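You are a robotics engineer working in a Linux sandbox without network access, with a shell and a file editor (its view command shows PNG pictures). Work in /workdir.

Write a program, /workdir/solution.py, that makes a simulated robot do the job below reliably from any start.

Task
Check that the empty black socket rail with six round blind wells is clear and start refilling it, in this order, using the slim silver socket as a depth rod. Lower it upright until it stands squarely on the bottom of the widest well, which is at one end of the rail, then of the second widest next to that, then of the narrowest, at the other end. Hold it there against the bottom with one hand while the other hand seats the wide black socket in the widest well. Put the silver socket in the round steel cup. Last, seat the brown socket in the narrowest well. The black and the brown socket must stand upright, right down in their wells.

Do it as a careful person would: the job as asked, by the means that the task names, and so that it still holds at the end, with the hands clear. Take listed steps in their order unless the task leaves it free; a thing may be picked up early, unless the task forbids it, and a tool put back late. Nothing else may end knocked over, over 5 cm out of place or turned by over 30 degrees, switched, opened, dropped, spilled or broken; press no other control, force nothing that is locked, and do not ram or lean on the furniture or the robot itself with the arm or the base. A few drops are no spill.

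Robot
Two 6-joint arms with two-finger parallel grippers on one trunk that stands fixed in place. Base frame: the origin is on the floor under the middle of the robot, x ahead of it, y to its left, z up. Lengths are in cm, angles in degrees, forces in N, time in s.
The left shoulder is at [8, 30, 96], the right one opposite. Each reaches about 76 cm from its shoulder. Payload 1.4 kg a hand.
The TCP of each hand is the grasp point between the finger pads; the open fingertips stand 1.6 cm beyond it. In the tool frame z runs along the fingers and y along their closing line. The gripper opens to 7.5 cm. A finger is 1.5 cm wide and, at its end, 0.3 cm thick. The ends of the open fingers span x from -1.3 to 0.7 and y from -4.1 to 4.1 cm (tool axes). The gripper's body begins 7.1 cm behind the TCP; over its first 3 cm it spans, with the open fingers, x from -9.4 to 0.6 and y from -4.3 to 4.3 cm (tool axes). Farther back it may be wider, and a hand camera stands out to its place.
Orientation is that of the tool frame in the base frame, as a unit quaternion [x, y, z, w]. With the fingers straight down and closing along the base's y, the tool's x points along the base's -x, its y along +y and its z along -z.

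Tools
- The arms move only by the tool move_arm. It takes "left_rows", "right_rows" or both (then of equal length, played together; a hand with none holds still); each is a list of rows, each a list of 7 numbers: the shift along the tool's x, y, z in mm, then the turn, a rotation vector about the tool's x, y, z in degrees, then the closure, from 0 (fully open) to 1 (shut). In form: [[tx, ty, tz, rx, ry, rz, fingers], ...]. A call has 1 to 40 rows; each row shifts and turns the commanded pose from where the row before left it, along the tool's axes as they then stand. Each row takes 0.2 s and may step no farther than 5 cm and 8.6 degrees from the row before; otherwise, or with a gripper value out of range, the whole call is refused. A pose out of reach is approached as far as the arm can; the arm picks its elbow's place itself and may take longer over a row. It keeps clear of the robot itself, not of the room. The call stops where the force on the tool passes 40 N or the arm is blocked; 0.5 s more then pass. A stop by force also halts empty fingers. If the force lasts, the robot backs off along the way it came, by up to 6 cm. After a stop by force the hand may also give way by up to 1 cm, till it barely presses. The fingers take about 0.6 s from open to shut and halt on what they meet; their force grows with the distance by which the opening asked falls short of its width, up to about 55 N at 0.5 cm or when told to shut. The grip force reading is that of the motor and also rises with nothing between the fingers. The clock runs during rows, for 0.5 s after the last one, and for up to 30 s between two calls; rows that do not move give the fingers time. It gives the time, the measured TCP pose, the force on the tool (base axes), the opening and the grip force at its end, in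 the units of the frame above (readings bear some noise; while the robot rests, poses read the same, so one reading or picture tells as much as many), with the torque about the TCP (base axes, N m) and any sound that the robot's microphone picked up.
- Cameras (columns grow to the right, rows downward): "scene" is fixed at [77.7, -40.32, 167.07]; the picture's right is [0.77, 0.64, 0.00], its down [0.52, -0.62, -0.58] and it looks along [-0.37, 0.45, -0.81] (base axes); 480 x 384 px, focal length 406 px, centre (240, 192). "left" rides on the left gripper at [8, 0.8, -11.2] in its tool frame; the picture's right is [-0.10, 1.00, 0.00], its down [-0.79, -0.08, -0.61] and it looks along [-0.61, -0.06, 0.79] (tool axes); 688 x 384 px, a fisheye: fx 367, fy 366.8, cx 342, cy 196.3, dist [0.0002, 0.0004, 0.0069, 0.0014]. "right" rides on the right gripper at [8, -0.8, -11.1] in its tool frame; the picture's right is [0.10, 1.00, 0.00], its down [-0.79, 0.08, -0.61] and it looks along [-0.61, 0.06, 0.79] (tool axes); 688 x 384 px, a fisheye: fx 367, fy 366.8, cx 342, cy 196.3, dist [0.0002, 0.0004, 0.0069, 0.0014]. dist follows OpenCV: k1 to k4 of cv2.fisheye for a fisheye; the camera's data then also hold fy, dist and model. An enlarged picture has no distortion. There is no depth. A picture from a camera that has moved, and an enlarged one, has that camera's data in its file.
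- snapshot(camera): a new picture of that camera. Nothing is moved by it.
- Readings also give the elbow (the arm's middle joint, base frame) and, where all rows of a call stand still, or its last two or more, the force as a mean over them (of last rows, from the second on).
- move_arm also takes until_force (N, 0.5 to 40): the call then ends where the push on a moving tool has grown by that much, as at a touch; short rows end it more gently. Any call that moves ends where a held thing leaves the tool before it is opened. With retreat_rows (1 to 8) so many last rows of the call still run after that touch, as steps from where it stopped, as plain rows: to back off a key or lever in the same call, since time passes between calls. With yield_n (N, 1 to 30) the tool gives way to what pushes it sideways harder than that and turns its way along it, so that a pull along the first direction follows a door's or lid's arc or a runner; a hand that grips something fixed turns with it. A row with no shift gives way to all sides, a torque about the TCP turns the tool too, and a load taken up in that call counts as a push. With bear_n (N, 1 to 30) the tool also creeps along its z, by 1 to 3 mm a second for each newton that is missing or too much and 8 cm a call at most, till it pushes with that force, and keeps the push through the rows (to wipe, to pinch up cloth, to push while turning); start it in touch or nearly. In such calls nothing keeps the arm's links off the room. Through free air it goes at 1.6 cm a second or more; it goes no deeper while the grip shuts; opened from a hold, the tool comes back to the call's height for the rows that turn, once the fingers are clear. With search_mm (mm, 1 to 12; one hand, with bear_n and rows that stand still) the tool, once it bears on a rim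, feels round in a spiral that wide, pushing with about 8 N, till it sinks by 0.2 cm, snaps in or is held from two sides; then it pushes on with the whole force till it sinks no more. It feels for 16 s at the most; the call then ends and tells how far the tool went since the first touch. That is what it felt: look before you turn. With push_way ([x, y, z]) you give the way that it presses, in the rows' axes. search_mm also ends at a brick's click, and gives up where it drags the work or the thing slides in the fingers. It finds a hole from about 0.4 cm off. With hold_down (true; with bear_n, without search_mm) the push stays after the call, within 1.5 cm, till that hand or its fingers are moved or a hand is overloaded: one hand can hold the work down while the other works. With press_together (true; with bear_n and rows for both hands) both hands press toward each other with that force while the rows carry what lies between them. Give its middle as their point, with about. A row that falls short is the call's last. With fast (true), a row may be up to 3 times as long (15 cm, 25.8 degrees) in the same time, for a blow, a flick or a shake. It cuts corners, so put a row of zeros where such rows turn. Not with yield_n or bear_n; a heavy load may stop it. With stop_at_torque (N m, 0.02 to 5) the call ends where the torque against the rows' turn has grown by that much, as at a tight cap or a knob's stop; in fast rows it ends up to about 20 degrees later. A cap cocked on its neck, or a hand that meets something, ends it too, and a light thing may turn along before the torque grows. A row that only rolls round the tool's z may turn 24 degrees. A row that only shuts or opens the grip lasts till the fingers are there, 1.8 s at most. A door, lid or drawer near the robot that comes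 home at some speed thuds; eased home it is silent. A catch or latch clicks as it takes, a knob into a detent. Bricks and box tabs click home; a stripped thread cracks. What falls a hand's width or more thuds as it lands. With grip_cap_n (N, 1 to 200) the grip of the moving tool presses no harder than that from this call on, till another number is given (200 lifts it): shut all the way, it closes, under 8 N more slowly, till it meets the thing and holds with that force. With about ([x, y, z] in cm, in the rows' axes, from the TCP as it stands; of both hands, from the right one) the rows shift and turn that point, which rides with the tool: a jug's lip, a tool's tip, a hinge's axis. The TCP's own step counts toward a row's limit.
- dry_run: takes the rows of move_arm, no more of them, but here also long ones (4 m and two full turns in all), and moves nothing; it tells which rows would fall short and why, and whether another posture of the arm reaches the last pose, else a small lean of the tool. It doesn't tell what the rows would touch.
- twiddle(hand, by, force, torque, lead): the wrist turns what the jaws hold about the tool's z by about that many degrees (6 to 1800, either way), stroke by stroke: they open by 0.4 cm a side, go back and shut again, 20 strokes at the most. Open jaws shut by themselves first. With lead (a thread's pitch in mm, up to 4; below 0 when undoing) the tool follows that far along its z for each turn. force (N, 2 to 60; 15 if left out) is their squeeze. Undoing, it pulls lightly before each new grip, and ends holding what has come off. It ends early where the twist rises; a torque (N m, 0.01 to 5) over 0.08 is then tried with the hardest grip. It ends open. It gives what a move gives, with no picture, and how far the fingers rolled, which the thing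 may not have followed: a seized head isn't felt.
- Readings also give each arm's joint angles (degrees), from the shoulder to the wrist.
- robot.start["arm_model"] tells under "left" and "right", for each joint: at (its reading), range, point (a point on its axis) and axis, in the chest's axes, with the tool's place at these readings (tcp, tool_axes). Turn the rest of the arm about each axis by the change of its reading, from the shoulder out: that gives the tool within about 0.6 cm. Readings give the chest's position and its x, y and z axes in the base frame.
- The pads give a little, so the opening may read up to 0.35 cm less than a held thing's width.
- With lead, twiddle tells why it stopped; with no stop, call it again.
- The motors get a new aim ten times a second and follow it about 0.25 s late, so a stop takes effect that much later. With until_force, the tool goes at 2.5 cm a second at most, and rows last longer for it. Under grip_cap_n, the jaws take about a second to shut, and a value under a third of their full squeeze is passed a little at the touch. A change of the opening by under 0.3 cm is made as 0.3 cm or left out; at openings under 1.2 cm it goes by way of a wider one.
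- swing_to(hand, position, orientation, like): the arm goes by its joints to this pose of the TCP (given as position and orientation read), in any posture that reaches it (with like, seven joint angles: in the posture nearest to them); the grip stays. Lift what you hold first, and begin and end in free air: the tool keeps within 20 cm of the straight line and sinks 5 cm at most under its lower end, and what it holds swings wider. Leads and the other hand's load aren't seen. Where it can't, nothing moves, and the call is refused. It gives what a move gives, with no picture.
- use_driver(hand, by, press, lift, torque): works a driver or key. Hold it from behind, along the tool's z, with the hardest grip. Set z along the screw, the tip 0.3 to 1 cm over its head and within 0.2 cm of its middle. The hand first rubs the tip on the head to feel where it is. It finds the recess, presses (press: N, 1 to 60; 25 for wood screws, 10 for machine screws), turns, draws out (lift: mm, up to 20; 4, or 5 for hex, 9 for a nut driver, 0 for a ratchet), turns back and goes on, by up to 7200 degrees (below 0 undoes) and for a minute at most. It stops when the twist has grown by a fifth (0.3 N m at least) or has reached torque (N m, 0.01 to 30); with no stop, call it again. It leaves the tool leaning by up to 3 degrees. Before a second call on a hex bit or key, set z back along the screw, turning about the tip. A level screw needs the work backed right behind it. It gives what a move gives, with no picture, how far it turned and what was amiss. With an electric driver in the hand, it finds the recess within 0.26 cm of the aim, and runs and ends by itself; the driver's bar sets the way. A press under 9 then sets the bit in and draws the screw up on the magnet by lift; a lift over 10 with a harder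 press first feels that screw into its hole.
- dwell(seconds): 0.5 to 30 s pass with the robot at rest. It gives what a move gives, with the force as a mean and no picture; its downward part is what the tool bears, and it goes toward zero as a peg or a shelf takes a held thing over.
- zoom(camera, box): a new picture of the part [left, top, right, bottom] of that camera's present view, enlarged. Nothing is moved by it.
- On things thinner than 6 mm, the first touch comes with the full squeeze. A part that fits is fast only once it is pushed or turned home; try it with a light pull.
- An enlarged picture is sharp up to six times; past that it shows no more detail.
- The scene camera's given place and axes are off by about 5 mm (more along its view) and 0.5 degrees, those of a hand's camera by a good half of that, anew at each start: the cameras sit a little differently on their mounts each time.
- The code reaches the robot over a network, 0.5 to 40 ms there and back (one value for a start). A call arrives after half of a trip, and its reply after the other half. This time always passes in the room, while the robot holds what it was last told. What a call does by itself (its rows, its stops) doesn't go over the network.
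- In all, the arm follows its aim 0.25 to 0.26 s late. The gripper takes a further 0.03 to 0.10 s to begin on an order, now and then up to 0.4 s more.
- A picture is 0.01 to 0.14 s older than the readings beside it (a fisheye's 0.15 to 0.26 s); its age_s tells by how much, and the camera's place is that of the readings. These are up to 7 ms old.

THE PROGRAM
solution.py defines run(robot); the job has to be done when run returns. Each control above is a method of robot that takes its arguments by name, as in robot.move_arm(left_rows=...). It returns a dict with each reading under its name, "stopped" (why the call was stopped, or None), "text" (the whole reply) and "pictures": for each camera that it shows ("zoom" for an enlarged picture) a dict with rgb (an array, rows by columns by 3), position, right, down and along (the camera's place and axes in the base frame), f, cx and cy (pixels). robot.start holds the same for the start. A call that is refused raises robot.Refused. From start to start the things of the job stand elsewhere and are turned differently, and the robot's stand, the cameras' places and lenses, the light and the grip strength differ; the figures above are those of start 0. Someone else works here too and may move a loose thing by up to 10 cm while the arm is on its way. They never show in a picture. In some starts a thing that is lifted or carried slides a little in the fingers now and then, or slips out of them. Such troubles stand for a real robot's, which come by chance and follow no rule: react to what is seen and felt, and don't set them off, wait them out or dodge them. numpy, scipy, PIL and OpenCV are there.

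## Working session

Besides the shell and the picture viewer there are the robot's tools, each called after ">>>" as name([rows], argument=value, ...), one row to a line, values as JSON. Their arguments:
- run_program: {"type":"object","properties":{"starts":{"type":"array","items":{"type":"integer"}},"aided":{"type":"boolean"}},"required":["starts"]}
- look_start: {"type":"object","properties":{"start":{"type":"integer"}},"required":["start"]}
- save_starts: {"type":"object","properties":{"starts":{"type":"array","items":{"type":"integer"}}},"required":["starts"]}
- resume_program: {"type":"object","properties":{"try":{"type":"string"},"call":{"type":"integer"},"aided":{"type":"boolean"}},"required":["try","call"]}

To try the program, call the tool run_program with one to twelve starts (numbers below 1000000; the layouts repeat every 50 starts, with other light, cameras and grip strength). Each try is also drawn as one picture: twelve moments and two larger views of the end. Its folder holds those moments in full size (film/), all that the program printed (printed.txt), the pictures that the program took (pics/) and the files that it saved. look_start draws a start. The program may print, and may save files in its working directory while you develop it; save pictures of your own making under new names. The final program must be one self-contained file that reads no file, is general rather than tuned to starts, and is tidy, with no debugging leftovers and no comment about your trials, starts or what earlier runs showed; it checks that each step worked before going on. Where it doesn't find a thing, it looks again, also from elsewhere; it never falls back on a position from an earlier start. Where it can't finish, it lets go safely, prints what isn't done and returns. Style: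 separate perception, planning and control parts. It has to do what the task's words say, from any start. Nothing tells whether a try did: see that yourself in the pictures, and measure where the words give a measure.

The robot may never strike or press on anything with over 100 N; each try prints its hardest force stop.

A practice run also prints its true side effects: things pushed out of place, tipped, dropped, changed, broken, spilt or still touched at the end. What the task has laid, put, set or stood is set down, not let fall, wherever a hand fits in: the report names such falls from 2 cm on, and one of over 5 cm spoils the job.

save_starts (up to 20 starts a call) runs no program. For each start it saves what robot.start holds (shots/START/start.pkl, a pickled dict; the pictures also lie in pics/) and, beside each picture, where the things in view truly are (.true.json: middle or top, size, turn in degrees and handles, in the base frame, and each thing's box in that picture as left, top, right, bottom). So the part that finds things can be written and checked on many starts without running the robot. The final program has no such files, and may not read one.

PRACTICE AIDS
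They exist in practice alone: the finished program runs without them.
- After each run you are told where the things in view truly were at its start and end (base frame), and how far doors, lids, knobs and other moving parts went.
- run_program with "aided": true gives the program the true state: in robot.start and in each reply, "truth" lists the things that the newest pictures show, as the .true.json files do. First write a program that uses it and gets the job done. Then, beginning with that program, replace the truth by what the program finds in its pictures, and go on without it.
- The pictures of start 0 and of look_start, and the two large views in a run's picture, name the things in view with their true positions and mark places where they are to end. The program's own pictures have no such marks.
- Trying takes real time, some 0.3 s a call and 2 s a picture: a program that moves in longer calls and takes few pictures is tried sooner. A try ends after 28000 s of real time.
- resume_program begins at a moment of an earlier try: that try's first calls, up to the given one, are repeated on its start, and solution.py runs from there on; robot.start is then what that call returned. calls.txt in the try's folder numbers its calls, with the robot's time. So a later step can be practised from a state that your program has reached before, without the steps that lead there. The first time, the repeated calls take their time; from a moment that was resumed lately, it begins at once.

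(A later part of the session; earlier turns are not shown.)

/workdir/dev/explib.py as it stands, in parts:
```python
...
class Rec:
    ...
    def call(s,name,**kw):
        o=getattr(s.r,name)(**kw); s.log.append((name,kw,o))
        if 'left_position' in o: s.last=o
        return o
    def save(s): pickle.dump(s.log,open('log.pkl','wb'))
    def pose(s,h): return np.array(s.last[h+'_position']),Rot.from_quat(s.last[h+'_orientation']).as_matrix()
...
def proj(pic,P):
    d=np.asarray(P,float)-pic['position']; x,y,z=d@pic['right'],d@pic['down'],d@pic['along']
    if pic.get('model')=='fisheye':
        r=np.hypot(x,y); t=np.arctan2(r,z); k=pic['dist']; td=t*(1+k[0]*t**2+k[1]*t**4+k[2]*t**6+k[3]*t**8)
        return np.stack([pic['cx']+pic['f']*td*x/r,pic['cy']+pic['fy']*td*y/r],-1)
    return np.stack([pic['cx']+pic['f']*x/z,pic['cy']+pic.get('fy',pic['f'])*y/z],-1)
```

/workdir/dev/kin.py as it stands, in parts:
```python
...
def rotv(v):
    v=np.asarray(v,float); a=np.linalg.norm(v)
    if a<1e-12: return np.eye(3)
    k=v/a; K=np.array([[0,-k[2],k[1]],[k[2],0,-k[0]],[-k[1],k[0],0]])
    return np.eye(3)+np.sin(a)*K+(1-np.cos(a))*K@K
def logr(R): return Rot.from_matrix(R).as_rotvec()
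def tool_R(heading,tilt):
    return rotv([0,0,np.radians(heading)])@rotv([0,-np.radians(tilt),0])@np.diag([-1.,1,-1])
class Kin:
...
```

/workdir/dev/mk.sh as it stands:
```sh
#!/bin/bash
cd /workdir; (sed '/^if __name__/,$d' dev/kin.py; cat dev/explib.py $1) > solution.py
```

>>> run_program(starts=[0], aided=true)

```text
start 0: the program ran to its end; ended at 8 s after 16 calls; force stops 0; side effects: none; picture: runs/004_start0/film.png
truly, at the start (base frame, cm): deep socket middle [46.3, 3.2, 88.5], turned -65.0 degrees; 21 mm well of the 14 to 21 mm rail top [62.0, 6.9, 86.4], turned -120.0 degrees; 19 mm well of the 14 to 21 mm rail top [60.2, 3.8, 86.4], turned -120.0 degrees; 14 mm well of the 14 to 21 mm rail top [53.8, -7.3, 86.4], turned -120.0 degrees; impact socket middle [52.3, 23.8, 87.5], turned 153.0 degrees; steel parts cup middle [68.9, -20.3, 88.5], turned 89.0 degrees; wrench socket middle [43.5, -3.1, 88.0], turned 81.0 degrees; angle iron middle [39.5, -36.3, 87.5], turned -90.0 degrees; box of staples middle [41.5, 36.0, 87.7], turned -80.0 degrees; wire wheel eye shield middle [43.4, 44.5, 107.3], turned to -0.0 degrees (shut 0.0, open 70.0); wire wheel middle [53.0, 44.5, 98.5], turned to 0.0 degrees (shut 0.0, open 360.0); tape measure middle [53.9, -46.8, 89.5], turned -50.0 degrees; grinder switch middle [46.1, 56.0, 89.6], turned to -0.0 degrees (shut 0.0, open 50.0); socket rail middle [58.0, 0.0, 87.1], turned -120.0 degrees; grinding wheel eye shield middle [43.4, 67.5, 107.3], turned to -0.0 degrees (shut 0.0, open 70.0); grinding wheel middle [53.0, 67.5, 98.5], turned to 0.0 degrees (shut 0.0, open 360.0)
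truly, at the end (base frame, cm): deep socket middle [46.3, 3.2, 88.5], turned -65.0 degrees; 21 mm well of the 14 to 21 mm rail top [62.0, 6.9, 86.4], turned -120.0 degrees; 19 mm well of the 14 to 21 mm rail top [60.2, 3.8, 86.4], turned -120.0 degrees; 14 mm well of the 14 to 21 mm rail top [53.8, -7.3, 86.4], turned -120.0 degrees; impact socket middle [52.3, 23.8, 87.5], turned 153.0 degrees; steel parts cup middle [68.9, -20.3, 88.5], turned 89.0 degrees; wrench socket middle [43.5, -3.1, 88.0], turned 81.0 degrees; socket rail middle [58.0, 0.0, 87.1], turned -120.0 degrees; box of staples middle [41.5, 36.0, 87.7], turned -80.0 degrees; wire wheel eye shield middle [43.4, 44.5, 107.3], turned to -0.0 degrees (shut 0.0, open 70.0); wire wheel middle [53.0, 44.5, 98.5], turned to 0.0 degrees (shut 0.0, open 360.0); grinder switch middle [46.1, 56.0, 89.6], turned to -0.0 degrees (shut 0.0, open 50.0); angle iron middle [39.5, -36.3, 87.5], turned -90.0 degrees; tape measure middle [53.9, -46.8, 89.5], turned -50.0 degrees; ratchet strap middle [81.4, -36.9, 89.5], turned -60.0 degrees; grinding wheel eye shield middle [43.4, 67.5, 107.3], turned to -0.0 degrees (shut 0.0, open 70.0)
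truly, parts that move: wire wheel eye shield turns from 0 (shut) to 70 (open) degrees: -0 at the start, -0 to -0 on the way, -0 at the end; wire wheel turns from 0 (shut) to 360 (open) degrees: 0 at the start, 0 to 0 on the way, 0 at the end; grinder switch turns from 0 (shut) to 50 (open) degrees: -0 at the start, -0 to -0 on the way, -0 at the end; grinding wheel eye shield turns from 0 (shut) to 70 (open) degrees: -0 at the start, -0 to -0 on the way, -0 at the end; grinding wheel turns from 0 (shut) to 360 (open) degrees: 0 at the start, 0 to 0 on the way, 0 at the end
dict_keys(['stopped', 'text', 'time', 'left_position', 'left_orientation', 'left_ft_force', 'left_torque', 'left_grip_width', 'left_grasp_force', 'left_joint angles', 'left_elbow', 'right_position', 'right_orientation', 'right_ft_force', 'right_torque', 'right_grip_width', 'right_grasp_force', 'right_joint angles', 'right_elbow', 'chest position', 'chest axes', 'truth', 'pictures', 'arm_model'])
dict_keys(['stopped', 'text', '5.33 times; it has an f, cx and cy of its own', 'truth', 'pictures']) {'position': array([ 77.7 , -40.32, 167.07]), 'right': array([0.7698, 0.6383, 0.    ]), 'down': array([ 0.5177, -0.6243, -0.585 ]), 'along': array([-0.3734,  0.4503, -0.811 ]), 'f': 2162.6, 'cx': 69.3, 'cy': -629.3, 'age_s': 0.071, 'rgb': (384, 480, 3)}
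right err [-0.13  0.01 -0.46] [0.2 0.6 0. ] F [-3.1, -1.1, -2.4] w 7.51 None t 1.6
time: 1.6
left_position: [30.64, 30.11, 88.54]
left_orientation: [-0.001, 1.0, -0.001, 0.003]
left_ft_force: [0.2, 0.0, 0.6]
left_torque: [0.0, 0.02, 0.0]
left_grip_width: 7.51
left_grasp_force: 0.0
left_joint angles: [-0.3, 7.7, 0.0, 118.3, 53.6, 89.9, -0.2]
left_elbow: [11.6, 30.0, 122.19]
right_position: [29.87, -29.99, 99.54]
right_orientation: [0.0, 1.0, 0.002, -0.005]
right_ft_force: [-3.1, -1.1, -2.4]
right_torque: [-0.02, -0.05, 0.08]
right_grip_width: 7.51
right_grasp_force: 0.1
right_joint angles: [-0.1, 2.9, 0.0, 98.3, 79.4, 89.8, -0.1]
right_elbow: [9.31, -30.0, 122.41]
right joints allow a turn about the tool's z of: [120.0, -120.0]
chest position: [-0.01, -0.03, 96.0]
chest axes: [[1.0, 0.0, 0.0], [0.0, 1.0, 0.0], [0.0, 0.0, 1.0]] dict_keys(['stopped', 'text', 'time', 'left_position', 'left_orientation', 'left_ft_force', 'left_torque', 'left_grip_width', 'left_grasp_force', 'left_joint angles', 'left_elbow', 'right_position', 'right_orientation', 'right_ft_force', 'right_torque', 'right_grip_width', 'right_grasp_force', 'right_joint angles', 'right_elbow', "right joints allow a turn about the tool's z of", 'chest position', 'chest axes', 'truth', 'pictures']) dict_keys([])
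right err [ 0.05 -0.09  0.1 ] [0. 0. 0.] F [-1.3, -0.7, -3.0] w 7.51 None t 2.3
right err [1.06 0.49 0.71] [ 1.7 -3.7 -0.5] F [-10.2, -4.8, -8.0] w 7.51 None t 4.6
right err [1.11 0.53 0.72] [ 1.8 -3.8 -0.6] F [-7.9, -4.1, -7.2] w 7.51 None t 5.4
right err [-1.74 -0.63 -0.96] [-2.1  3.6  0.5] F [9.1, 4.5, 3.3] w 7.51 None t 6.9
right err [ 0.13  0.11 -0.3 ] [-0.3  0.3  0.1] F [0.2, 0.1, -0.1] w 7.51 None t 8.1
```

```bash
cd /workdir; ls runs/004_start0 runs/004_start0/pics; cat runs/004_start0/calls.txt | cut -c1-200; python3 -c "
import pickle,cv2,numpy as np
L=pickle.load(open('runs/004_start0/log.pkl','rb'))
for n,k,o in L:
    if n=='move_arm': print(o['right_joint angles'],o['right_position'],o['right_torque'],k['right_rows'][0],len(k['right_rows']))
z=[o['pictures']['zoom']['rgb'] for n,k,o in L if n=='zoom']
print(L[1][2]['text'])
cv2.imwrite('dev/a.png',np.vstack([np.hstack(z[:3]),np.hstack(z[3:6])])[...,::-1])
z=[o['pictures']['right']['rgb'] for n,k,o in L if n=='snapshot' and k['camera']=='right']
cv2.imwrite('dev/b.png',np.vstack([np.hstack(z[:2]),np.hstack([z[2],z[2][::-1,::-1]])])[...,::-1])
"
```

```text
runs/004_start0:
calls.txt
film
film.png
log.pkl
pics
printed.txt
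solution.py

runs/004_start0/pics:
000_left.json
000_left.png
000_right.json
000_right.png
000_scene.json
000_scene.png
001_zoom.json
001_zoom.png
002_zoom.json
002_zoom.png
003_zoom.json
003_zoom.png
004_zoom.json
004_zoom.png
005_zoom.json
005_zoom.png
011_right.json
011_right.png
013_right.json
013_right.png
015_right.json
015_right.png
016_scene.json
016_scene.png
017_zoom.json
017_zoom.png
1 0.0 s zoom
2 0.1 s zoom
3 0.1 s zoom
4 0.2 s zoom
5 0.2 s zoom
6 1.6 s move_arm
7 2.3 s move_arm
8 4.6 s move_arm
9 5.4 s move_arm
10 5.4 s snapshot
11 6.9 s move_arm
12 6.9 s snapshot
13 8.1 s move_arm
14 8.1 s snapshot
15 8.1 s snapshot
16 8.2 s zoom
[-0.1, 2.9, 0.0, 98.3, 79.4, 89.8, -0.1] [29.87, -29.99, 99.54] [-0.02, -0.05, 0.08] [1.7798638054477864, 0.2400453981840745, -28.772699092036323, 0.05729501558768961, 0.17188504676306884, 0.0, 0.0] 4
[-0.1, 2.8, 0.0, 97.0, 80.2, 90.0, -0.1] [30.05, -30.09, 100.1] [0.0, -0.04, 0.03] [-1.2539343359042499, -0.08157373436171941, -4.613132819148184, 0.22918090265406932, -0.5729522566351732, 0.0, 0.0] 1
[27.1, 39.5, 0.0, 37.2, 84.1, 90.3, 0.6] [46.06, -9.51, 103.71] [0.26, -0.37, -0.05] [-16.61111111111111, 22.322222222222223, -3.2222222222222285, -0.3926823061444094, -1.6356395195018836, -2.9827182418907947, 0.0] 9
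[27.2, 39.5, 0.0, 37.1, 84.0, 90.3, 0.7] [46.11, -9.47, 103.72] [0.25, -0.41, -0.03] [13.354611117387073, 0.3545736282214521, 2.8824710658618993, -0.27421072982182837, 4.126814235478894, -0.4669370625694143, 0.0] 1
[25.7, 35.9, 0.0, 62.9, 55.3, 89.5, -1.7] [50.26, -8.63, 96.04] [-0.01, 0.05, 0.03] [-8.458482292386345, -3.2060392406037805, 20.75443662682983, -0.09700148306773462, -2.6896810194446608, -0.13213988488578318, 0.0] 4
[24.3, 27.6, 0.0, 84.1, 23.7, 88.1, -2.1] [54.13, -7.89, 95.7] [-0.06, 0.01, -0.03] [-10.75887144211354, -3.8870009865855017, 5.383629275675726, 0.02022980731454446, -6.378402705783155, 0.17917585394750868, 0.0] 3
6.00 times; it has an f, cx and cy of its own
```

View /workdir/dev/a.png

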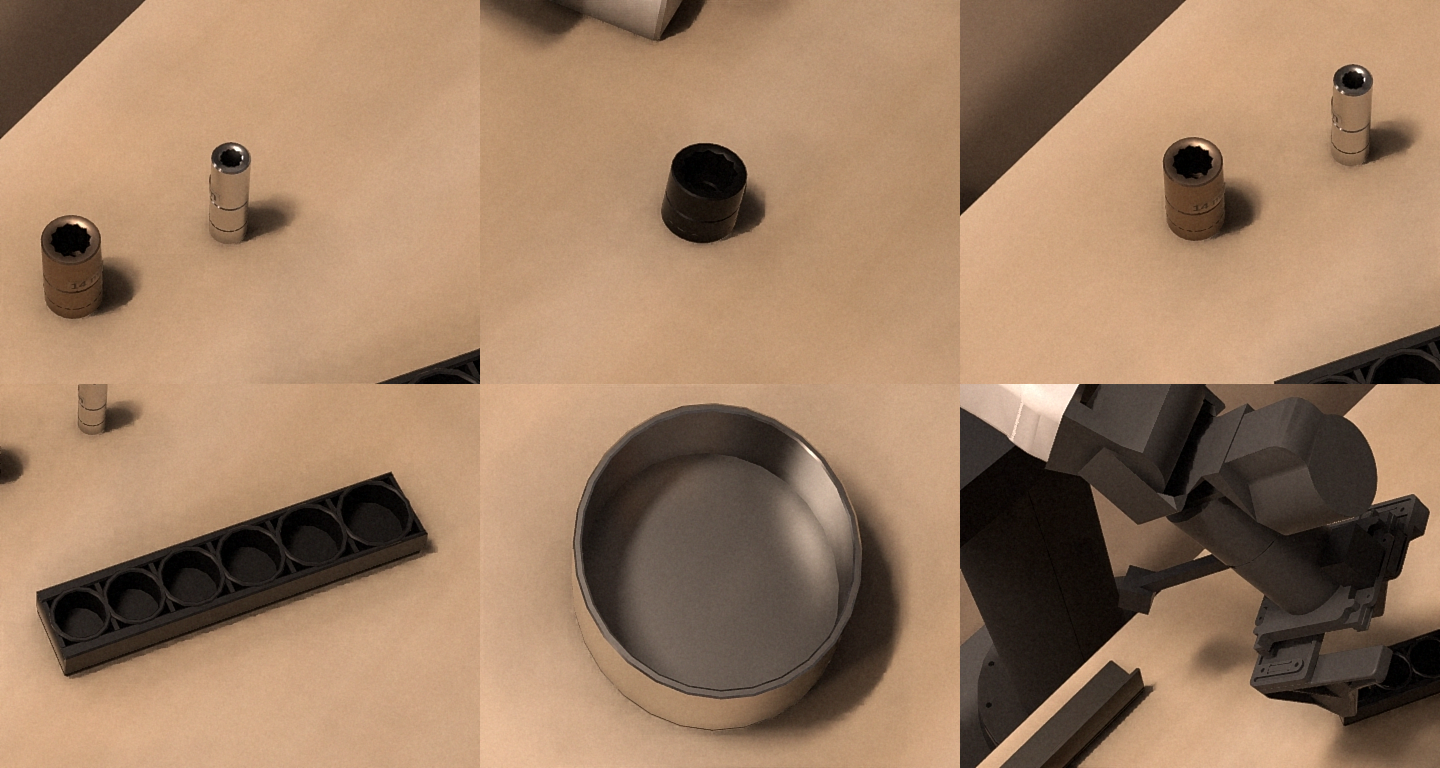

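View /workdir/dev/b.png

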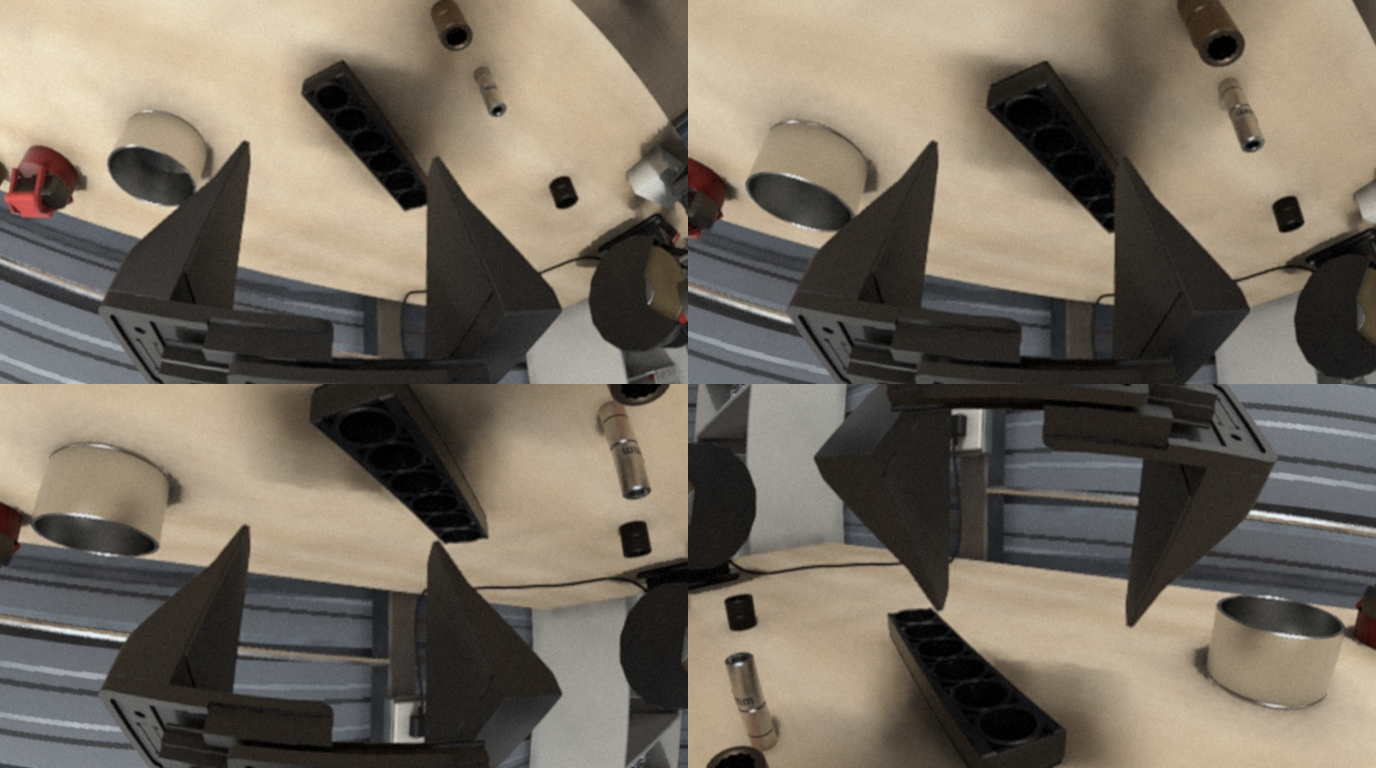

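```bash
cd /workdir; cat >> dev/explib.py <<'E'
class Cmd:
    def __init__(s,r,h):
        s.r=r;s.h=h; s.p,s.R=r.pose(h); s.g=0.
    def to(s,p,R=None,g=None,step=3.,pr=True,hold=0,**kw):
        p=np.array(p,float); R=s.R if R is None else R
        if g is not None: s.g=g
        rows=s.r.rows(s.p,s.R,p,R,s.g,step)+[[0,0,0,0,0,0,s.g]]*hold
        o=s.r.call('move_arm',**{s.h+'_rows':rows},**kw); s.p,s.R=p,R
        p1,R1=s.r.pose(s.h)
        if pr: print('cmd',p.round(2),'e',(p1-p).round(2),np.degrees(logr(R1@R.T)).round(1),'F',o[s.h+'_ft_force'],o['stopped'] or '')
        return o
E
cat > dev/e2.py <<'E'
def run(robot):
    np.set_printoptions(suppress=True)
    r=Rec(robot); a=Cmd(r,'right')
    a.to([30,-30,98],tool_R(0,0))
    a.to([55,-15,95],tool_R(17,35))
    for d,n in [((.2,0,0),4),((-.2,0,0),6),((0,.2,0),4),((0,-.2,0),5),((0,0,.2),4),((0,0,-.2),6)]:
        for i in range(n): a.to(a.p+d)
    o=r.call('dwell',seconds=3); print(o['right_position'],o['right_ft_force'])
    a.to([57,-15,90],g=1)
    for i in range(9): a.to(a.p+(0,0,-.5),hold=3)
    a.to([57,-15,90])
    o=a.to([57,-15,85],step=.25,until_force=5); print(o['right_position'])
    o=a.to(a.p,hold=3); print(o['right_position'])
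    o=a.to(a.p+(0,0,3),hold=3); print(o['right_position'])
    o=a.to(a.p+(0,0,-2.5),hold=3); print(o['right_position'])
    o=a.to(a.p,hold=10,bear_n=5); print(o['right_position'],o['text'][:300])
    o=a.to(a.p+(0,0,3),hold=3); print(o['right_position'])
    r.save()
E
dev/mk.sh dev/e2.py
```

```text
(no output)
```

>>> run_program(starts=[0], aided=true)

```text
start 0: the program ran to its end; ended at 52 s after 49 calls; force stops 0; side effects: none; picture: runs/005_start0/film.png
truly, at the start (base frame, cm): deep socket middle [46.3, 3.2, 88.5], turned -65.0 degrees; 21 mm well of the 14 to 21 mm rail top [62.0, 6.9, 86.4], turned -120.0 degrees; 19 mm well of the 14 to 21 mm rail top [60.2, 3.8, 86.4], turned -120.0 degrees; 14 mm well of the 14 to 21 mm rail top [53.8, -7.3, 86.4], turned -120.0 degrees; impact socket middle [52.3, 23.8, 87.5], turned 153.0 degrees; steel parts cup middle [68.9, -20.3, 88.5], turned 89.0 degrees; wrench socket middle [43.5, -3.1, 88.0], turned 81.0 degrees; angle iron middle [39.5, -36.3, 87.5], turned -90.0 degrees; box of staples middle [41.5, 36.0, 87.7], turned -80.0 degrees; wire wheel eye shield middle [43.4, 44.5, 107.3], turned to -0.0 degrees (shut 0.0, open 70.0); wire wheel middle [53.0, 44.5, 98.5], turned to 0.0 degrees (shut 0.0, open 360.0); tape measure middle [53.9, -46.8, 89.5], turned -50.0 degrees; grinder switch middle [46.1, 56.0, 89.6], turned to -0.0 degrees (shut 0.0, open 50.0); socket rail middle [58.0, 0.0, 87.1], turned -120.0 degrees; grinding wheel eye shield middle [43.4, 67.5, 107.3], turned to -0.0 degrees (shut 0.0, open 70.0); grinding wheel middle [53.0, 67.5, 98.5], turned to 0.0 degrees (shut 0.0, open 360.0)
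truly, at the end (base frame, cm): deep socket middle [46.3, 3.2, 88.5], turned -65.0 degrees; 21 mm well of the 14 to 21 mm rail top [62.0, 6.9, 86.4], turned -120.0 degrees; 19 mm well of the 14 to 21 mm rail top [60.2, 3.8, 86.4], turned -120.0 degrees; 14 mm well of the 14 to 21 mm rail top [53.8, -7.3, 86.4], turned -120.0 degrees; impact socket middle [52.3, 23.8, 87.5], turned 153.0 degrees; steel parts cup middle [68.9, -20.3, 88.5], turned 89.0 degrees; wrench socket middle [43.5, -3.1, 88.0], turned 81.0 degrees; box of staples middle [41.5, 36.0, 87.7], turned -80.0 degrees; socket rail middle [58.0, 0.0, 87.1], turned -120.0 degrees; wire wheel eye shield middle [43.4, 44.5, 107.3], turned to -0.0 degrees (shut 0.0, open 70.0); wire wheel middle [53.0, 44.5, 98.5], turned to 0.0 degrees (shut 0.0, open 360.0); angle iron middle [39.5, -36.3, 87.5], turned -90.0 degrees; grinder switch middle [46.1, 56.0, 89.6], turned to -0.0 degrees (shut 0.0, open 50.0); ratchet strap middle [81.4, -36.9, 89.5], turned -60.0 degrees; tape measure middle [53.9, -46.8, 89.5], turned -50.0 degrees; grinding wheel eye shield middle [43.4, 67.5, 107.3], turned to -0.0 degrees (shut 0.0, open 70.0)
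truly, parts that move: wire wheel eye shield turns from 0 (shut) to 70 (open) degrees: -0 at the start, -0 to -0 on the way, -0 at the end; wire wheel turns from 0 (shut) to 360 (open) degrees: 0 at the start, 0 to 0 on the way, 0 at the end; grinder switch turns from 0 (shut) to 50 (open) degrees: -0 at the start, -0 to -0 on the way, -0 at the end; grinding wheel eye shield turns from 0 (shut) to 70 (open) degrees: -0 at the start, -0 to -0 on the way, -0 at the end; grinding wheel turns from 0 (shut) to 360 (open) degrees: 0 at the start, 0 to 0 on the way, 0 at the end
4] 
cmd [ 54.6 -15.2  95.6] e [-0.13  0.   -0.82] [-0.3  0.9 -0.2] F [-1.1, 0.1, -1.6] 
cmd [ 54.6 -15.2  95.4] e [-0.13  0.02 -0.62] [-0.3  0.9 -0.2] F [3.1, 0.5, 0.2] 
cmd [ 54.6 -15.2  95.2] e [-0.06  0.06 -0.4 ] [-0.1  0.6 -0.1] F [3.9, 0.8, 1.5] 
cmd [ 54.6 -15.2  95. ] e [-0.09  0.04 -0.41] [-0.1  0.6 -0.1] F [7.1, 2.5, 2.2] 
cmd [ 54.6 -15.2  94.8] e [-0.14  0.02 -0.52] [-0.2  0.7 -0.1] F [4.9, 2.5, 1.9] 
cmd [ 54.6 -15.2  94.6] e [-0.11  0.   -0.43] [-0.1  0.6 -0.1] F [0.4, 1.5, 0.0] 
[54.47, -15.18, 94.18] [4.1, 1.1, 1.6]
cmd [ 57. -15.  90.] e [-0.51  0.12  0.29] [ 0.3  0.3 -0.1] F [-10.3, -2.6, -1.5] 
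cmd [ 57.  -15.   89.5] e [-0.17  0.24  0.68] [ 0.4 -0.4 -0.1] F [0.3, 1.0, 2.2] 
cmd [ 57. -15.  89.] e [0.   0.23 0.85] [ 0.5 -0.7 -0.2] F [-0.2, 1.2, 2.6] 
cmd [ 57.  -15.   88.5] e [-0.06  0.15  0.78] [ 0.5 -0.5 -0.2] F [-0.7, 0.6, 2.0] 
cmd [ 57. -15.  88.] e [0.01 0.18 0.8 ] [ 0.5 -0.6 -0.2] F [0.0, 0.2, 1.7] 
cmd [ 57.  -15.   87.5] e [-0.01  0.16  0.96] [ 0.5 -0.6 -0.2] F [-0.1, 1.3, 3.7] 
cmd [ 57. -15.  87.] e [0.01 0.16 1.42] [ 0.5 -0.6 -0.2] F [3.5, 1.0, 6.5] 
cmd [ 57.  -15.   86.5] e [0.02 0.15 1.89] [ 0.6 -0.7 -0.2] F [2.7, 2.3, 8.1] 
cmd [ 57. -15.  86.] e [0.01 0.15 2.34] [ 0.5 -0.8 -0.3] F [0.6, 1.0, 9.1] 
cmd [ 57.  -15.   85.5] e [0.01 0.16 2.79] [ 0.8 -1.1 -0.2] F [0.8, 0.8, 11.4] 
cmd [ 57. -15.  90.] e [-0.24 -0.02 -0.2 ] [ 0.2  0.3 -0.3] F [-4.0, -1.7, -1.7] 
cmd [ 57. -15.  85.] e [-0.18  0.03  4.85] [ 0.2  0.2 -0.3] F [-4.5, -1.4, -1.1] stopped in row 2 (right hand): the force on the tool changed by as much as was asked; the commanded pose now lies on the row's line, as far along as the tool got
[56.82, -14.97, 89.85]
cmd [ 57. -15.  85.] e [-0.11  0.    4.98] [ 0.4 -0.  -0.2] F [-4.1, -0.3, -0.4] 
[56.89, -15.0, 89.98]
cmd [ 57. -15.  88.] e [-0.19 -0.01  3.97] [-0.1  0.9  0.1] F [2.2, 1.1, -0.2] 
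[56.81, -15.01, 91.97]
cmd [ 57.  -15.   85.5] e [-0.05 -0.02  4.92] [0.1 0.  0. ] F [1.6, 0.9, 0.4] 
[56.95, -15.02, 90.42]
cmd [ 57.  -15.   85.5] e [1.29 0.47 2.89] [-0.   0.3  0.1] F [-12.6, -3.4, 1.8] 
[58.29, -14.53, 88.39] time: 50.7
left_position: [30.65, 30.1, 88.54]
left_orientation: [-0.001, 1.0, -0.001, 0.003]
left_ft_force: [-0.1, 0.2, -0.1]
left_mean force: [0.02, -0.13, -0.05]
left_torque: [-0.01, 0.03, 0.0]
left_grip_width: 7.51
left_grasp_force: 0.0
left_joint angles: [-0.3, 7.7, 0.0, 118.3, 53.6, 89.9, -0.2
cmd [ 57.  -15.   88.5] e [1.79 0.52 2.18] [ 0.2 -0.3  0.1] F [-5.7, -2.0, -0.6] 
[58.79, -14.48, 90.68]
```

```bash
cd /workdir; head -26 runs/005_start0/printed.txt | cut -c1-90
```

```text
cmd [ 30. -30.  98.] e [-0.16 -0.03 -0.47] [0.2 0.6 0. ] F [-1.1, -0.5, -2.0] 
cmd [ 55. -15.  95.] e [-0.17 -0.19  0.44] [ 0.2  0.2 -0.3] F [-0.5, -0.2, -0.6] 
cmd [ 55.2 -15.   95. ] e [-0.16 -0.04  0.34] [ 0.3 -0.  -0.3] F [-5.3, -1.5, -1.4] 
cmd [ 55.4 -15.   95. ] e [-0.16 -0.02  0.33] [ 0.4 -0.1 -0.1] F [-1.7, 0.1, -0.7] 
cmd [ 55.6 -15.   95. ] e [-0.15 -0.04  0.27] [ 0.3 -0.2 -0.3] F [-5.5, -2.7, -1.7] 
cmd [ 55.8 -15.   95. ] e [-0.05  0.02  0.43] [ 0.4 -0.6 -0.1] F [-5.6, -1.8, -1.0] 
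cmd [ 55.6 -15.   95. ] e [0.14 0.05 0.46] [ 0.4 -0.6 -0.1] F [0.9, 0.5, 0.5] 
cmd [ 55.4 -15.   95. ] e [0.09 0.01 0.  ] [ 0.2  0.1 -0.2] F [4.0, 1.7, 1.1] 
cmd [ 55.2 -15.   95. ] e [ 0.01 -0.07 -0.44] [-0.   0.7 -0.1] F [4.6, 1.7, 0.5] 
cmd [ 55. -15.  95.] e [-0.03 -0.08 -0.6 ] [-0.   0.9 -0.1] F [6.2, 1.1, 1.1] 
cmd [ 54.8 -15.   95. ] e [-0.02 -0.15 -0.53] [-0.   0.9 -0.1] F [6.4, 1.0, 0.8] 
cmd [ 54.6 -15.   95. ] e [ 0.01 -0.13 -0.56] [-0.1  0.9  0. ] F [6.8, 1.5, 1.1] 
cmd [ 54.6 -14.8  95. ] e [-0.03 -0.2  -0.54] [-0.1  0.8  0. ] F [7.3, 1.4, 2.3] 
cmd [ 54.6 -14.6  95. ] e [-0.1  -0.18 -0.53] [-0.1  0.9  0.2] F [4.7, 0.8, 0.9] 
cmd [ 54.6 -14.4  95. ] e [-0.17 -0.2  -0.55] [-0.1  0.9  0.2] F [0.2, 0.0, -1.0] 
cmd [ 54.6 -14.2  95. ] e [-0.21 -0.22 -0.56] [-0.1  0.9  0.2] F [-0.9, -0.8, -1.0] 
cmd [ 54.6 -14.4  95. ] e [-0.18 -0.12 -0.52] [-0.2  0.7  0.1] F [0.4, 0.3, -1.6] 
cmd [ 54.6 -14.6  95. ] e [-0.17 -0.01 -0.5 ] [-0.2  0.7 -0. ] F [2.7, -0.2, -0.4] 
cmd [ 54.6 -14.8  95. ] e [-0.17  0.11 -0.51] [-0.2  0.7 -0. ] F [5.2, 2.1, 0.3] 
cmd [ 54.6 -15.   95. ] e [-0.11  0.13 -0.59] [-0.2  0.7 -0. ] F [4.5, 2.3, 0.9] 
cmd [ 54.6 -15.2  95. ] e [-0.04  0.08 -0.61] [-0.2  0.9 -0. ] F [4.4, 1.9, 0.4] 
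cmd [ 54.6 -15.2  95.2] e [-0.05  0.09 -0.76] [-0.2  0.7 -0.1] F [4.0, 0.7, -0.7] 
cmd [ 54.6 -15.2  95.4] e [-0.05  0.04 -0.82] [-0.2  0.6 -0.2] F [2.6, 2.5, -1.0] 
cmd [ 54.6 -15.2  95.6] e [-0.13  0.03 -0.98] [-0.3  0.9 -0.2] F [-0.6, -0.5, -2.4] 
cmd [ 54.6 -15.2  95.8] e [-0.14  0.02 -1.02] [-0.3  0.9 -0.2] F [0.5, 0.7, -2.4] 
cmd [ 54.6 -15.2  95.6] e [-0.13  0.   -0.82] [-0.3  0.9 -0.2] F [-1.1, 0.1, -1.6] 
```

```bash
cd /workdir; cat > dev/e3.py <<'E'
def run(robot):
    np.set_printoptions(suppress=True)
    r=Rec(robot); sc=robot.start['pictures']['scene']
    T={t['name']:t for t in robot.start['truth']}
    A={h:Cmd(r,h) for h in ('left','right')}; K={h:Kin(robot.start,h) for h in A}
    for h,a in A.items():
        a.to(a.p+(0,0,10),pr=False); a.to([30,a.p[1],100],tool_R(0,10),pr=False)
    c=np.array(T['socket rail']['centre'])
    u,v=proj(sc,c); r.call('zoom',camera='scene',box=[int(u-60),int(v-48),int(u+60),int(v+48)])
    for h,a in A.items():
        sh=np.array([6,30 if h=='left' else -30,0.]); home=(a.p.copy(),a.R.copy())
        d=c-sh; d[2]=0; rad=np.linalg.norm(d); d/=rad; hd=np.degrees(np.arctan2(d[1],d[0]))
        for (rr,z,tilt,dh) in [(40,97,0,0),(45,99,10,0),(50,97,20,10),(55,97,30,-10),(60,96,40,0),(64,95,50,0),(60,96,40,0),(56,95,45,25),(55,97,30,-10),(45,99,10,0)]:
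            p=sh+d*rr; p[2]=z
            a.to(p,tool_R(hd+dh,tilt),pr=False,hold=1)
            o=r.call('snapshot',camera=h); pic=o['pictures'][h]
            if tilt in (20,50):
                u,v=proj(pic,c); u=np.clip(u,172,688-172); v=np.clip(v,96,384-96)
                o=r.call('zoom',camera=h,box=[int(u-172),int(v-96),int(u+172),int(v+96)])
        a.to(*home,pr=False)
    print({k:(v if k!='rgb' else v.shape) for k,v in o['pictures'][h].items()})
    r.save()
E
dev/mk.sh dev/e3.py
```

```text
(no output)
```

>>> run_program(starts=[0,1,2], aided=true)

```text
start 0: the program ran to its end; ended at 41 s after 51 calls; force stops 0; side effects: none; picture: runs/006_start0/film.png
truly, at the start (base frame, cm): deep socket middle [46.3, 3.2, 88.5], turned -65.0 degrees; 21 mm well of the 14 to 21 mm rail top [62.0, 6.9, 86.4], turned -120.0 degrees; 19 mm well of the 14 to 21 mm rail top [60.2, 3.8, 86.4], turned -120.0 degrees; 14 mm well of the 14 to 21 mm rail top [53.8, -7.3, 86.4], turned -120.0 degrees; impact socket middle [52.3, 23.8, 87.5], turned 153.0 degrees; steel parts cup middle [68.9, -20.3, 88.5], turned 89.0 degrees; wrench socket middle [43.5, -3.1, 88.0], turned 81.0 degrees; angle iron middle [39.5, -36.3, 87.5], turned -90.0 degrees; box of staples middle [41.5, 36.0, 87.7], turned -80.0 degrees; wire wheel eye shield middle [43.4, 44.5, 107.3], turned to -0.0 degrees (shut 0.0, open 70.0); wire wheel middle [53.0, 44.5, 98.5], turned to 0.0 degrees (shut 0.0, open 360.0); tape measure middle [53.9, -46.8, 89.5], turned -50.0 degrees; grinder switch middle [46.1, 56.0, 89.6], turned to -0.0 degrees (shut 0.0, open 50.0); socket rail middle [58.0, 0.0, 87.1], turned -120.0 degrees; grinding wheel eye shield middle [43.4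, 67.5, 107.3], turned to -0.0 degrees (shut 0.0, open 70.0); grinding wheel middle [53.0, 67.5, 98.5], turned to 0.0 degrees (shut 0.0, open 360.0)
truly, at the end (base frame, cm): deep socket middle [46.3, 3.2, 88.5], turned -65.0 degrees; 21 mm well of the 14 to 21 mm rail top [62.0, 6.9, 86.4], turned -120.0 degrees; 19 mm well of the 14 to 21 mm rail top [60.2, 3.8, 86.4], turned -120.0 degrees; 14 mm well of the 14 to 21 mm rail top [53.8, -7.3, 86.4], turned -120.0 degrees; impact socket middle [52.3, 23.8, 87.5], turned 153.0 degrees; steel parts cup middle [68.9, -20.3, 88.5], turned 89.0 degrees; wrench socket middle [43.5, -3.1, 88.0], turned 81.0 degrees; angle iron middle [39.5, -36.3, 87.5], turned -90.0 degrees; box of staples middle [41.5, 36.0, 87.7], turned -80.0 degrees; wire wheel eye shield middle [43.4, 44.5, 107.3], turned to -0.0 degrees (shut 0.0, open 70.0); wire wheel middle [53.0, 44.5, 98.5], turned to 0.0 degrees (shut 0.0, open 360.0); tape measure middle [53.9, -46.8, 89.5], turned -50.0 degrees; grinding wheel eye shield middle [43.4, 67.5, 107.3], turned to -0.0 degrees (shut 0.0, open 70.0); socket rail middle [58.0, 0.0, 87.1], turned -120.0 degrees; grinding wheel middle [53.0, 67.5, 98.5], turned to 0.0 degrees (shut 0.0, open 360.0)
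truly, parts that move: wire wheel eye shield turns from 0 (shut) to 70 (open) degrees: -0 at the start, -0 to -0 on the way, -0 at the end; wire wheel turns from 0 (shut) to 360 (open) degrees: 0 at the start, 0 to 0 on the way, 0 at the end; grinder switch turns from 0 (shut) to 50 (open) degrees: -0 at the start, -0 to -0 on the way, -0 at the end; grinding wheel eye shield turns from 0 (shut) to 70 (open) degrees: -0 at the start, -0 to -0 on the way, -0 at the end; grinding wheel turns from 0 (shut) to 360 (open) degrees: 0 at the start, 0 to 0 on the way, 0 at the end
{'position': array([ 37.82, -12.47, 107.51]), 'right': array([-0.5808,  0.8135, -0.0276]), 'down': array([0.4796, 0.3694, 0.796 ]), 'along': array([ 0.6577,  0.449 , -0.6047]), 'f': 367.0, 'cx': 342.0, 'cy': 196.3, 'fy': 366.8, 'dist': array([0.0002, 0.0004, 0.0069, 0.0014]), 'model': 'fisheye', 'age_s': 0.231, 'rgb': (384, 688, 3)}

start 1: the program ran to its end; ended at 40 s after 51 calls; force stops 0; side effects: none; picture: runs/006_start1/film.png
truly, at the start (base frame, cm): deep socket middle [43.9, 4.7, 88.5], turned 139.0 degrees; 21 mm well of the 14 to 21 mm rail top [67.0, 1.9, 86.4], turned -120.0 degrees; 19 mm well of the 14 to 21 mm rail top [65.2, -1.2, 86.4], turned -120.0 degrees; 14 mm well of the 14 to 21 mm rail top [58.8, -12.3, 86.4], turned -120.0 degrees; impact socket middle [65.5, 13.5, 87.5], turned -37.0 degrees; steel parts cup middle [78.3, -19.9, 88.5], turned -133.0 degrees; wrench socket middle [50.4, -13.6, 88.0], turned -36.0 degrees; angle iron middle [44.5, -41.3, 87.5], turned -90.0 degrees; box of staples middle [46.5, 31.0, 87.7], turned -80.0 degrees; wire wheel eye shield middle [48.4, 39.5, 107.3], turned to -0.0 degrees (shut 0.0, open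 70.0); tape measure middle [58.9, -51.8, 89.5], turned -50.0 degrees; grinder switch middle [51.1, 51.0, 89.6], turned to -0.0 degrees (shut 0.0, open 50.0); wire wheel middle [58.0, 39.5, 98.5], turned to 0.0 degrees (shut 0.0, open 360.0); socket rail middle [63.0, -5.0, 87.1], turned -120.0 degrees; grinding wheel middle [58.0, 62.5, 98.5], turned to 0.0 degrees (shut 0.0, open 360.0)
truly, at the end (base frame, cm): deep socket middle [43.9, 4.7, 88.5], turned 139.0 degrees; 21 mm well of the 14 to 21 mm rail top [67.0, 1.9, 86.4], turned -120.0 degrees; 19 mm well of the 14 to 21 mm rail top [65.2, -1.2, 86.4], turned -120.0 degrees; 14 mm well of the 14 to 21 mm rail top [58.8, -12.3, 86.4], turned -120.0 degrees; impact socket middle [65.5, 13.5, 87.5], turned -37.0 degrees; steel parts cup middle [78.3, -19.9, 88.5], turned -133.0 degrees; wrench socket middle [50.4, -13.6, 88.0], turned -36.0 degrees; box of staples middle [46.5, 31.0, 87.7], turned -80.0 degrees; wire wheel eye shield middle [48.4, 39.5, 107.3], turned to -0.0 degrees (shut 0.0, open 70.0); angle iron middle [44.5, -41.3, 87.5], turned -90.0 degrees; wire wheel middle [58.0, 39.5, 98.5], turned to 0.0 degrees (shut 0.0, open 360.0); grinder switch middle [51.1, 51.0, 89.6], turned to -0.0 degrees (shut 0.0, open 50.0); tape measure middle [58.9, -51.8, 89.5], turned -50.0 degrees; grinding wheel middle [58.0, 62.5, 98.5], turned to 0.0 degrees (shut 0.0, open 360.0); socket rail middle [63.0, -5.0, 87.1], turned -120.0 degrees
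truly, parts that move: wire wheel eye shield turns from 0 (shut) to 70 (open) degrees: -0 at the start, -0 to -0 on the way, -0 at the end; grinder switch turns from 0 (shut) to 50 (open) degrees: -0 at the start, -0 to -0 on the way, -0 at the end; wire wheel turns from 0 (shut) to 360 (open) degrees: 0 at the start, 0 to 0 on the way, 0 at the end; grinding wheel turns from 0 (shut) to 360 (open) degrees: 0 at the start, 0 to 0 on the way, 0 at the end; grinding wheel eye shield turns from 0 (shut) to 70 (open) degrees: -0 at the start, -0 to -0 on the way, -0 at the end
{'position': array([ 38.06, -16.51, 107.81]), 'right': array([-0.4838,  0.875 , -0.018 ]), 'down': array([0.6029, 0.3481, 0.7179]), 'along': array([ 0.6344,  0.3364, -0.6959]), 'f': 367.0, 'cx': 342.0, 'cy': 196.3, 'fy': 366.8, 'dist': array([0.0002, 0.0004, 0.0069, 0.0014]), 'model': 'fisheye', 'age_s': 0.177, 'rgb': (384, 688, 3)}

start 2: the program ran to its end; ended at 42 s after 51 calls; force stops 0; side effects: none; picture: runs/006_start2/film.png
truly, at the start (base frame, cm): deep socket middle [39.6, 3.5, 88.5], turned 10.0 degrees; 21 mm well of the 14 to 21 mm rail top [62.0, 11.9, 86.4], turned -120.0 degrees; 19 mm well of the 14 to 21 mm rail top [60.2, 8.8, 86.4], turned -120.0 degrees; 14 mm well of the 14 to 21 mm rail top [53.8, -2.3, 86.4], turned -120.0 degrees; impact socket middle [55.7, 25.1, 87.5], turned 59.0 degrees; steel parts cup middle [52.9, -28.5, 88.5], turned -79.0 degrees; wrench socket middle [42.4, -2.7, 88.0], turned 6.0 degrees; angle iron middle [39.5, -31.3, 87.5], turned -90.0 degrees; box of staples middle [41.5, 41.0, 87.7], turned -80.0 degrees; wire wheel middle [53.0, 49.5, 98.5], turned to 0.0 degrees (shut 0.0, open 360.0); tape measure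 middle [53.9, -41.8, 89.5], turned -50.0 degrees; wire wheel eye shield middle [43.4, 49.5, 107.3], turned to -0.0 degrees (shut 0.0, open 70.0); socket rail middle [58.0, 5.0, 87.1], turned -120.0 degrees; grinder switch middle [46.1, 61.0, 89.6], turned to -0.0 degrees (shut 0.0, open 50.0); bench grinder cord middle [80.1, 41.2, 90.0]
truly, at the end (base frame, cm): deep socket middle [39.6, 3.5, 88.5], turned 10.0 degrees; 21 mm well of the 14 to 21 mm rail top [62.0, 11.9, 86.4], turned -120.0 degrees; 19 mm well of the 14 to 21 mm rail top [60.2, 8.8, 86.4], turned -120.0 degrees; 14 mm well of the 14 to 21 mm rail top [53.8, -2.3, 86.4], turned -120.0 degrees; impact socket middle [55.7, 25.1, 87.5], turned 59.0 degrees; steel parts cup middle [52.9, -28.5, 88.5], turned -79.0 degrees; wrench socket middle [42.4, -2.7, 88.0], turned 6.0 degrees; angle iron middle [39.5, -31.3, 87.5], turned -90.0 degrees; box of staples middle [41.5, 41.0, 87.7], turned -80.0 degrees; wire wheel eye shield middle [43.4, 49.5, 107.3], turned to -0.0 degrees (shut 0.0, open 70.0); tape measure middle [53.9, -41.8, 89.5], turned -50.0 degrees; wire wheel middle [53.0, 49.5, 98.5], turned to 0.0 degrees (shut 0.0, open 360.0); socket rail middle [58.0, 5.0, 87.1], turned -120.0 degrees
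truly, parts that move: wire wheel turns from 0 (shut) to 360 (open) degrees: 0 at the start, 0 to 0 on the way, 0 at the end; wire wheel eye shield turns from 0 (shut) to 70 (open) degrees: -0 at the start, -0 to -0 on the way, -0 at the end; grinder switch turns from 0 (shut) to 50 (open) degrees: -0 at the start, -0 to -0 on the way, -0 at the end; grinding wheel eye shield turns from 0 (shut) to 70 (open) degrees: -0 at the start, -0 to -0 on the way, -0 at the end
{'position': array([ 35.37, -11.38, 108.01]), 'right': array([-0.6266,  0.7792, -0.0158]), 'down': array([0.5213, 0.434 , 0.7348]), 'along': array([ 0.5794,  0.4522, -0.6781]), 'f': 367.0, 'cx': 342.0, 'cy': 196.3, 'fy': 366.8, 'dist': array([0.0002, 0.0004, 0.0069, 0.0014]), 'model': 'fisheye', 'age_s': 0.228, 'rgb': (384, 688, 3)}
```

```bash
cd /workdir; ls runs
```

```text
002_start1
004_start0
005_start0
006_start0
006_start1
006_start2
```

```bash
cd /workdir; cat > dev/v1.py <<'E'
import sys; sys.path.insert(0,'dev')
from kin import *; from explib import *
L=pickle.load(open('runs/006_start1/log.pkl','rb'))
T={t['name']:t for t in L[0][2]['truth']}
c=np.array(T['socket rail']['centre']); Rr=rotv([0,0,np.radians(60)])
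C=np.array([[x,y,z] for x in(-10.05,10.05) for y in(-2.05,2.05) for z in(-1.1,1.1)])@Rr.T+c
ims=[]
for n,k,o in L:
    if n in('zoom','snapshot') and k['camera']!='scene':
        p=list(o['pictures'].values())[0]
        if n=='zoom': print(k,{a:b for a,b in p.items() if a!='rgb'})
        im=(255*(p['rgb']/255.)**.6).astype(np.uint8)
        for i in range(8):
            for j in range(i):
                if bin(i^j).count('1')==1:
                    cv2.polylines(im,[proj(p,np.linspace(C[i],C[j],10)).astype(np.int32)],False,(0,255,0),1)
        ims.append(im[::-1,::-1])
ims=[ims[i] for i in (0,3,5,6,7,12,15,18,19)]
cv2.imwrite('dev/a.png',np.vstack([np.hstack(ims[i:i+3]) for i in (0,3,6)])[...,::-1])
E
python3 dev/v1.py
```

```text
{'camera': 'left', 'box': [149, 107, 493, 299]} {'position': array([ 38.58,   8.93, 104.56]), 'right': array([0.4519, 0.8916, 0.0283]), 'down': array([ 0.4737, -0.2667,  0.8394]), 'along': array([ 0.756 , -0.3659, -0.5428]), 'f': 657.3, 'cx': 392.7, 'cy': 329.5, 'age_s': 0.228}
{'camera': 'left', 'box': [157, 0, 501, 192]} {'position': array([49.39,  4.47, 95.73]), 'right': array([0.5703, 0.8181, 0.0747]), 'down': array([-4.000e-04, -9.080e-02,  9.958e-01]), 'along': array([ 0.8214, -0.5679, -0.0514]), 'f': 605.8, 'cx': 374.7, 'cy': 546.3, 'age_s': 0.201}
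{'camera': 'right', 'box': [129, 87, 473, 279]} {'position': array([ 41.8 , -17.16, 104.51]), 'right': array([-0.6248,  0.7803, -0.0268]), 'down': array([0.4213, 0.3658, 0.8299]), 'along': array([ 0.6574,  0.5072, -0.5574]), 'f': 646.5, 'cx': 438.9, 'cy': 372.6, 'age_s': 0.198}
{'camera': 'right', 'box': [181, 0, 525, 192]} {'position': array([ 51.29, -10.85,  95.66]), 'right': array([-0.4581,  0.8859, -0.0735]), 'down': array([0.0145, 0.0902, 0.9958]), 'along': array([ 0.8888,  0.4551, -0.0541]), 'f': 606.0, 'cx': 317.7, 'cy': 546.0, 'age_s': 0.192}Traceback (most recent call last):
  File "/workdir/dev/v1.py", line 19, in <module>
    cv2.imwrite('dev/a.png',np.vstack([np.hstack(ims[i:i+3]) for i in (0,3,6)])[...,::-1])
                                       ~~~~~~~~~^^^^^^^^^^^^
    return _nx.concatenate(arrs, 1, dtype=dtype, casting=casting)
           ~~~~~~~~~~~~~~~^^^^^^^^^^^^^^^^^^^^^^^^^^^^^^^^^^^^^^^
ValueError: all the input array dimensions except for the concatenation axis must match exactly, but along dimension 0, the array at index 0 has size 384 and the array at index 1 has size 688
```

View /workdir/dev/a.png

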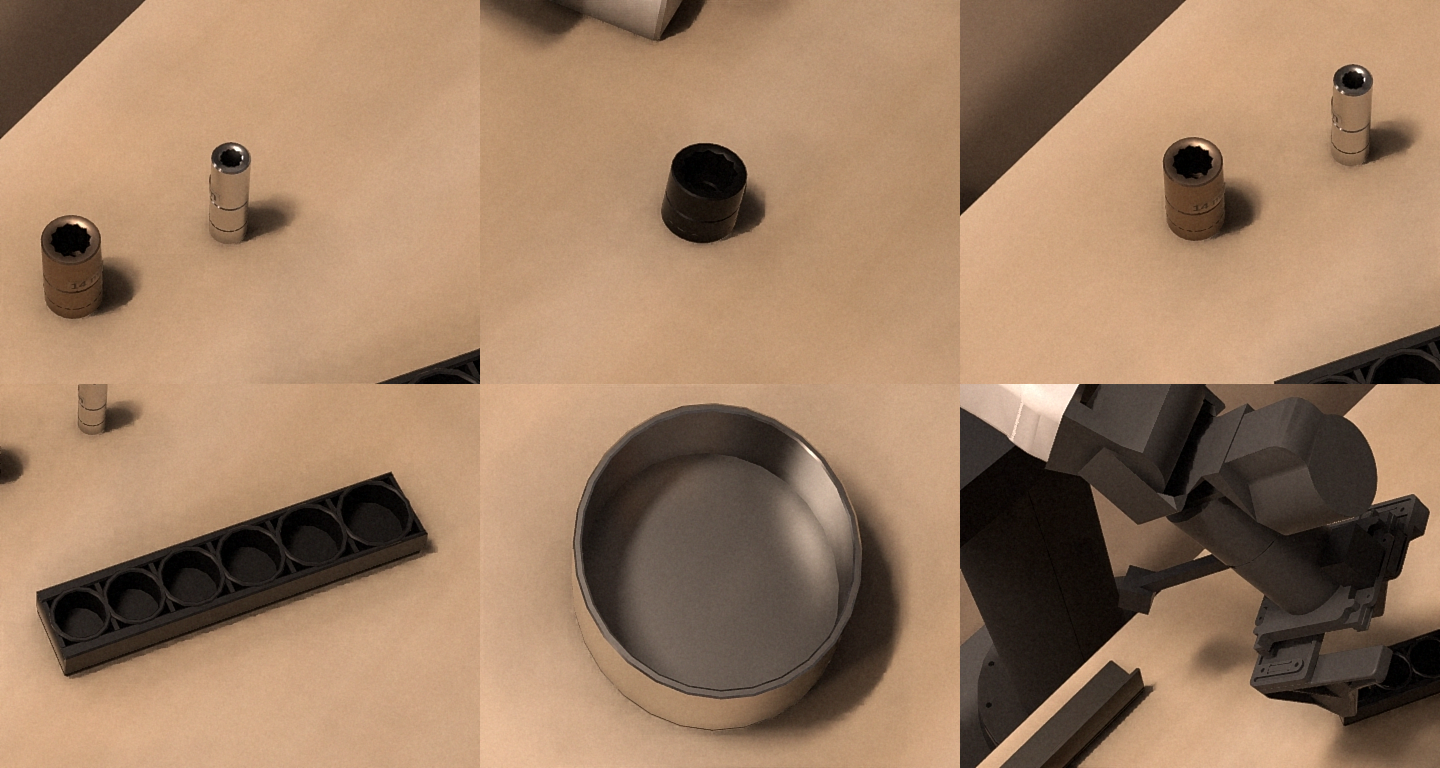

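```bash
cd /workdir; python3 - <<'E'
s=open('dev/v1.py').read()
s=s.replace("if n=='zoom': print(k,{a:b for a,b in p.items() if a!='rgb'})","").split("ims=[ims")[0]
s+="""
z=[i for i in ims if i.shape[0]>400]; o=[i for i in ims if i.shape[0]<400]
print([i.shape for i in z])
cv2.imwrite('dev/a.png',np.vstack([np.hstack([z[0],z[1]]),np.hstack([o[4],o[14]])])[...,::-1])
"""
open('dev/v1.py','w').write(s)
E
python3 dev/v1.py
```

```text
[(688, 688, 3), (688, 688, 3), (688, 688, 3), (688, 688, 3)]
```

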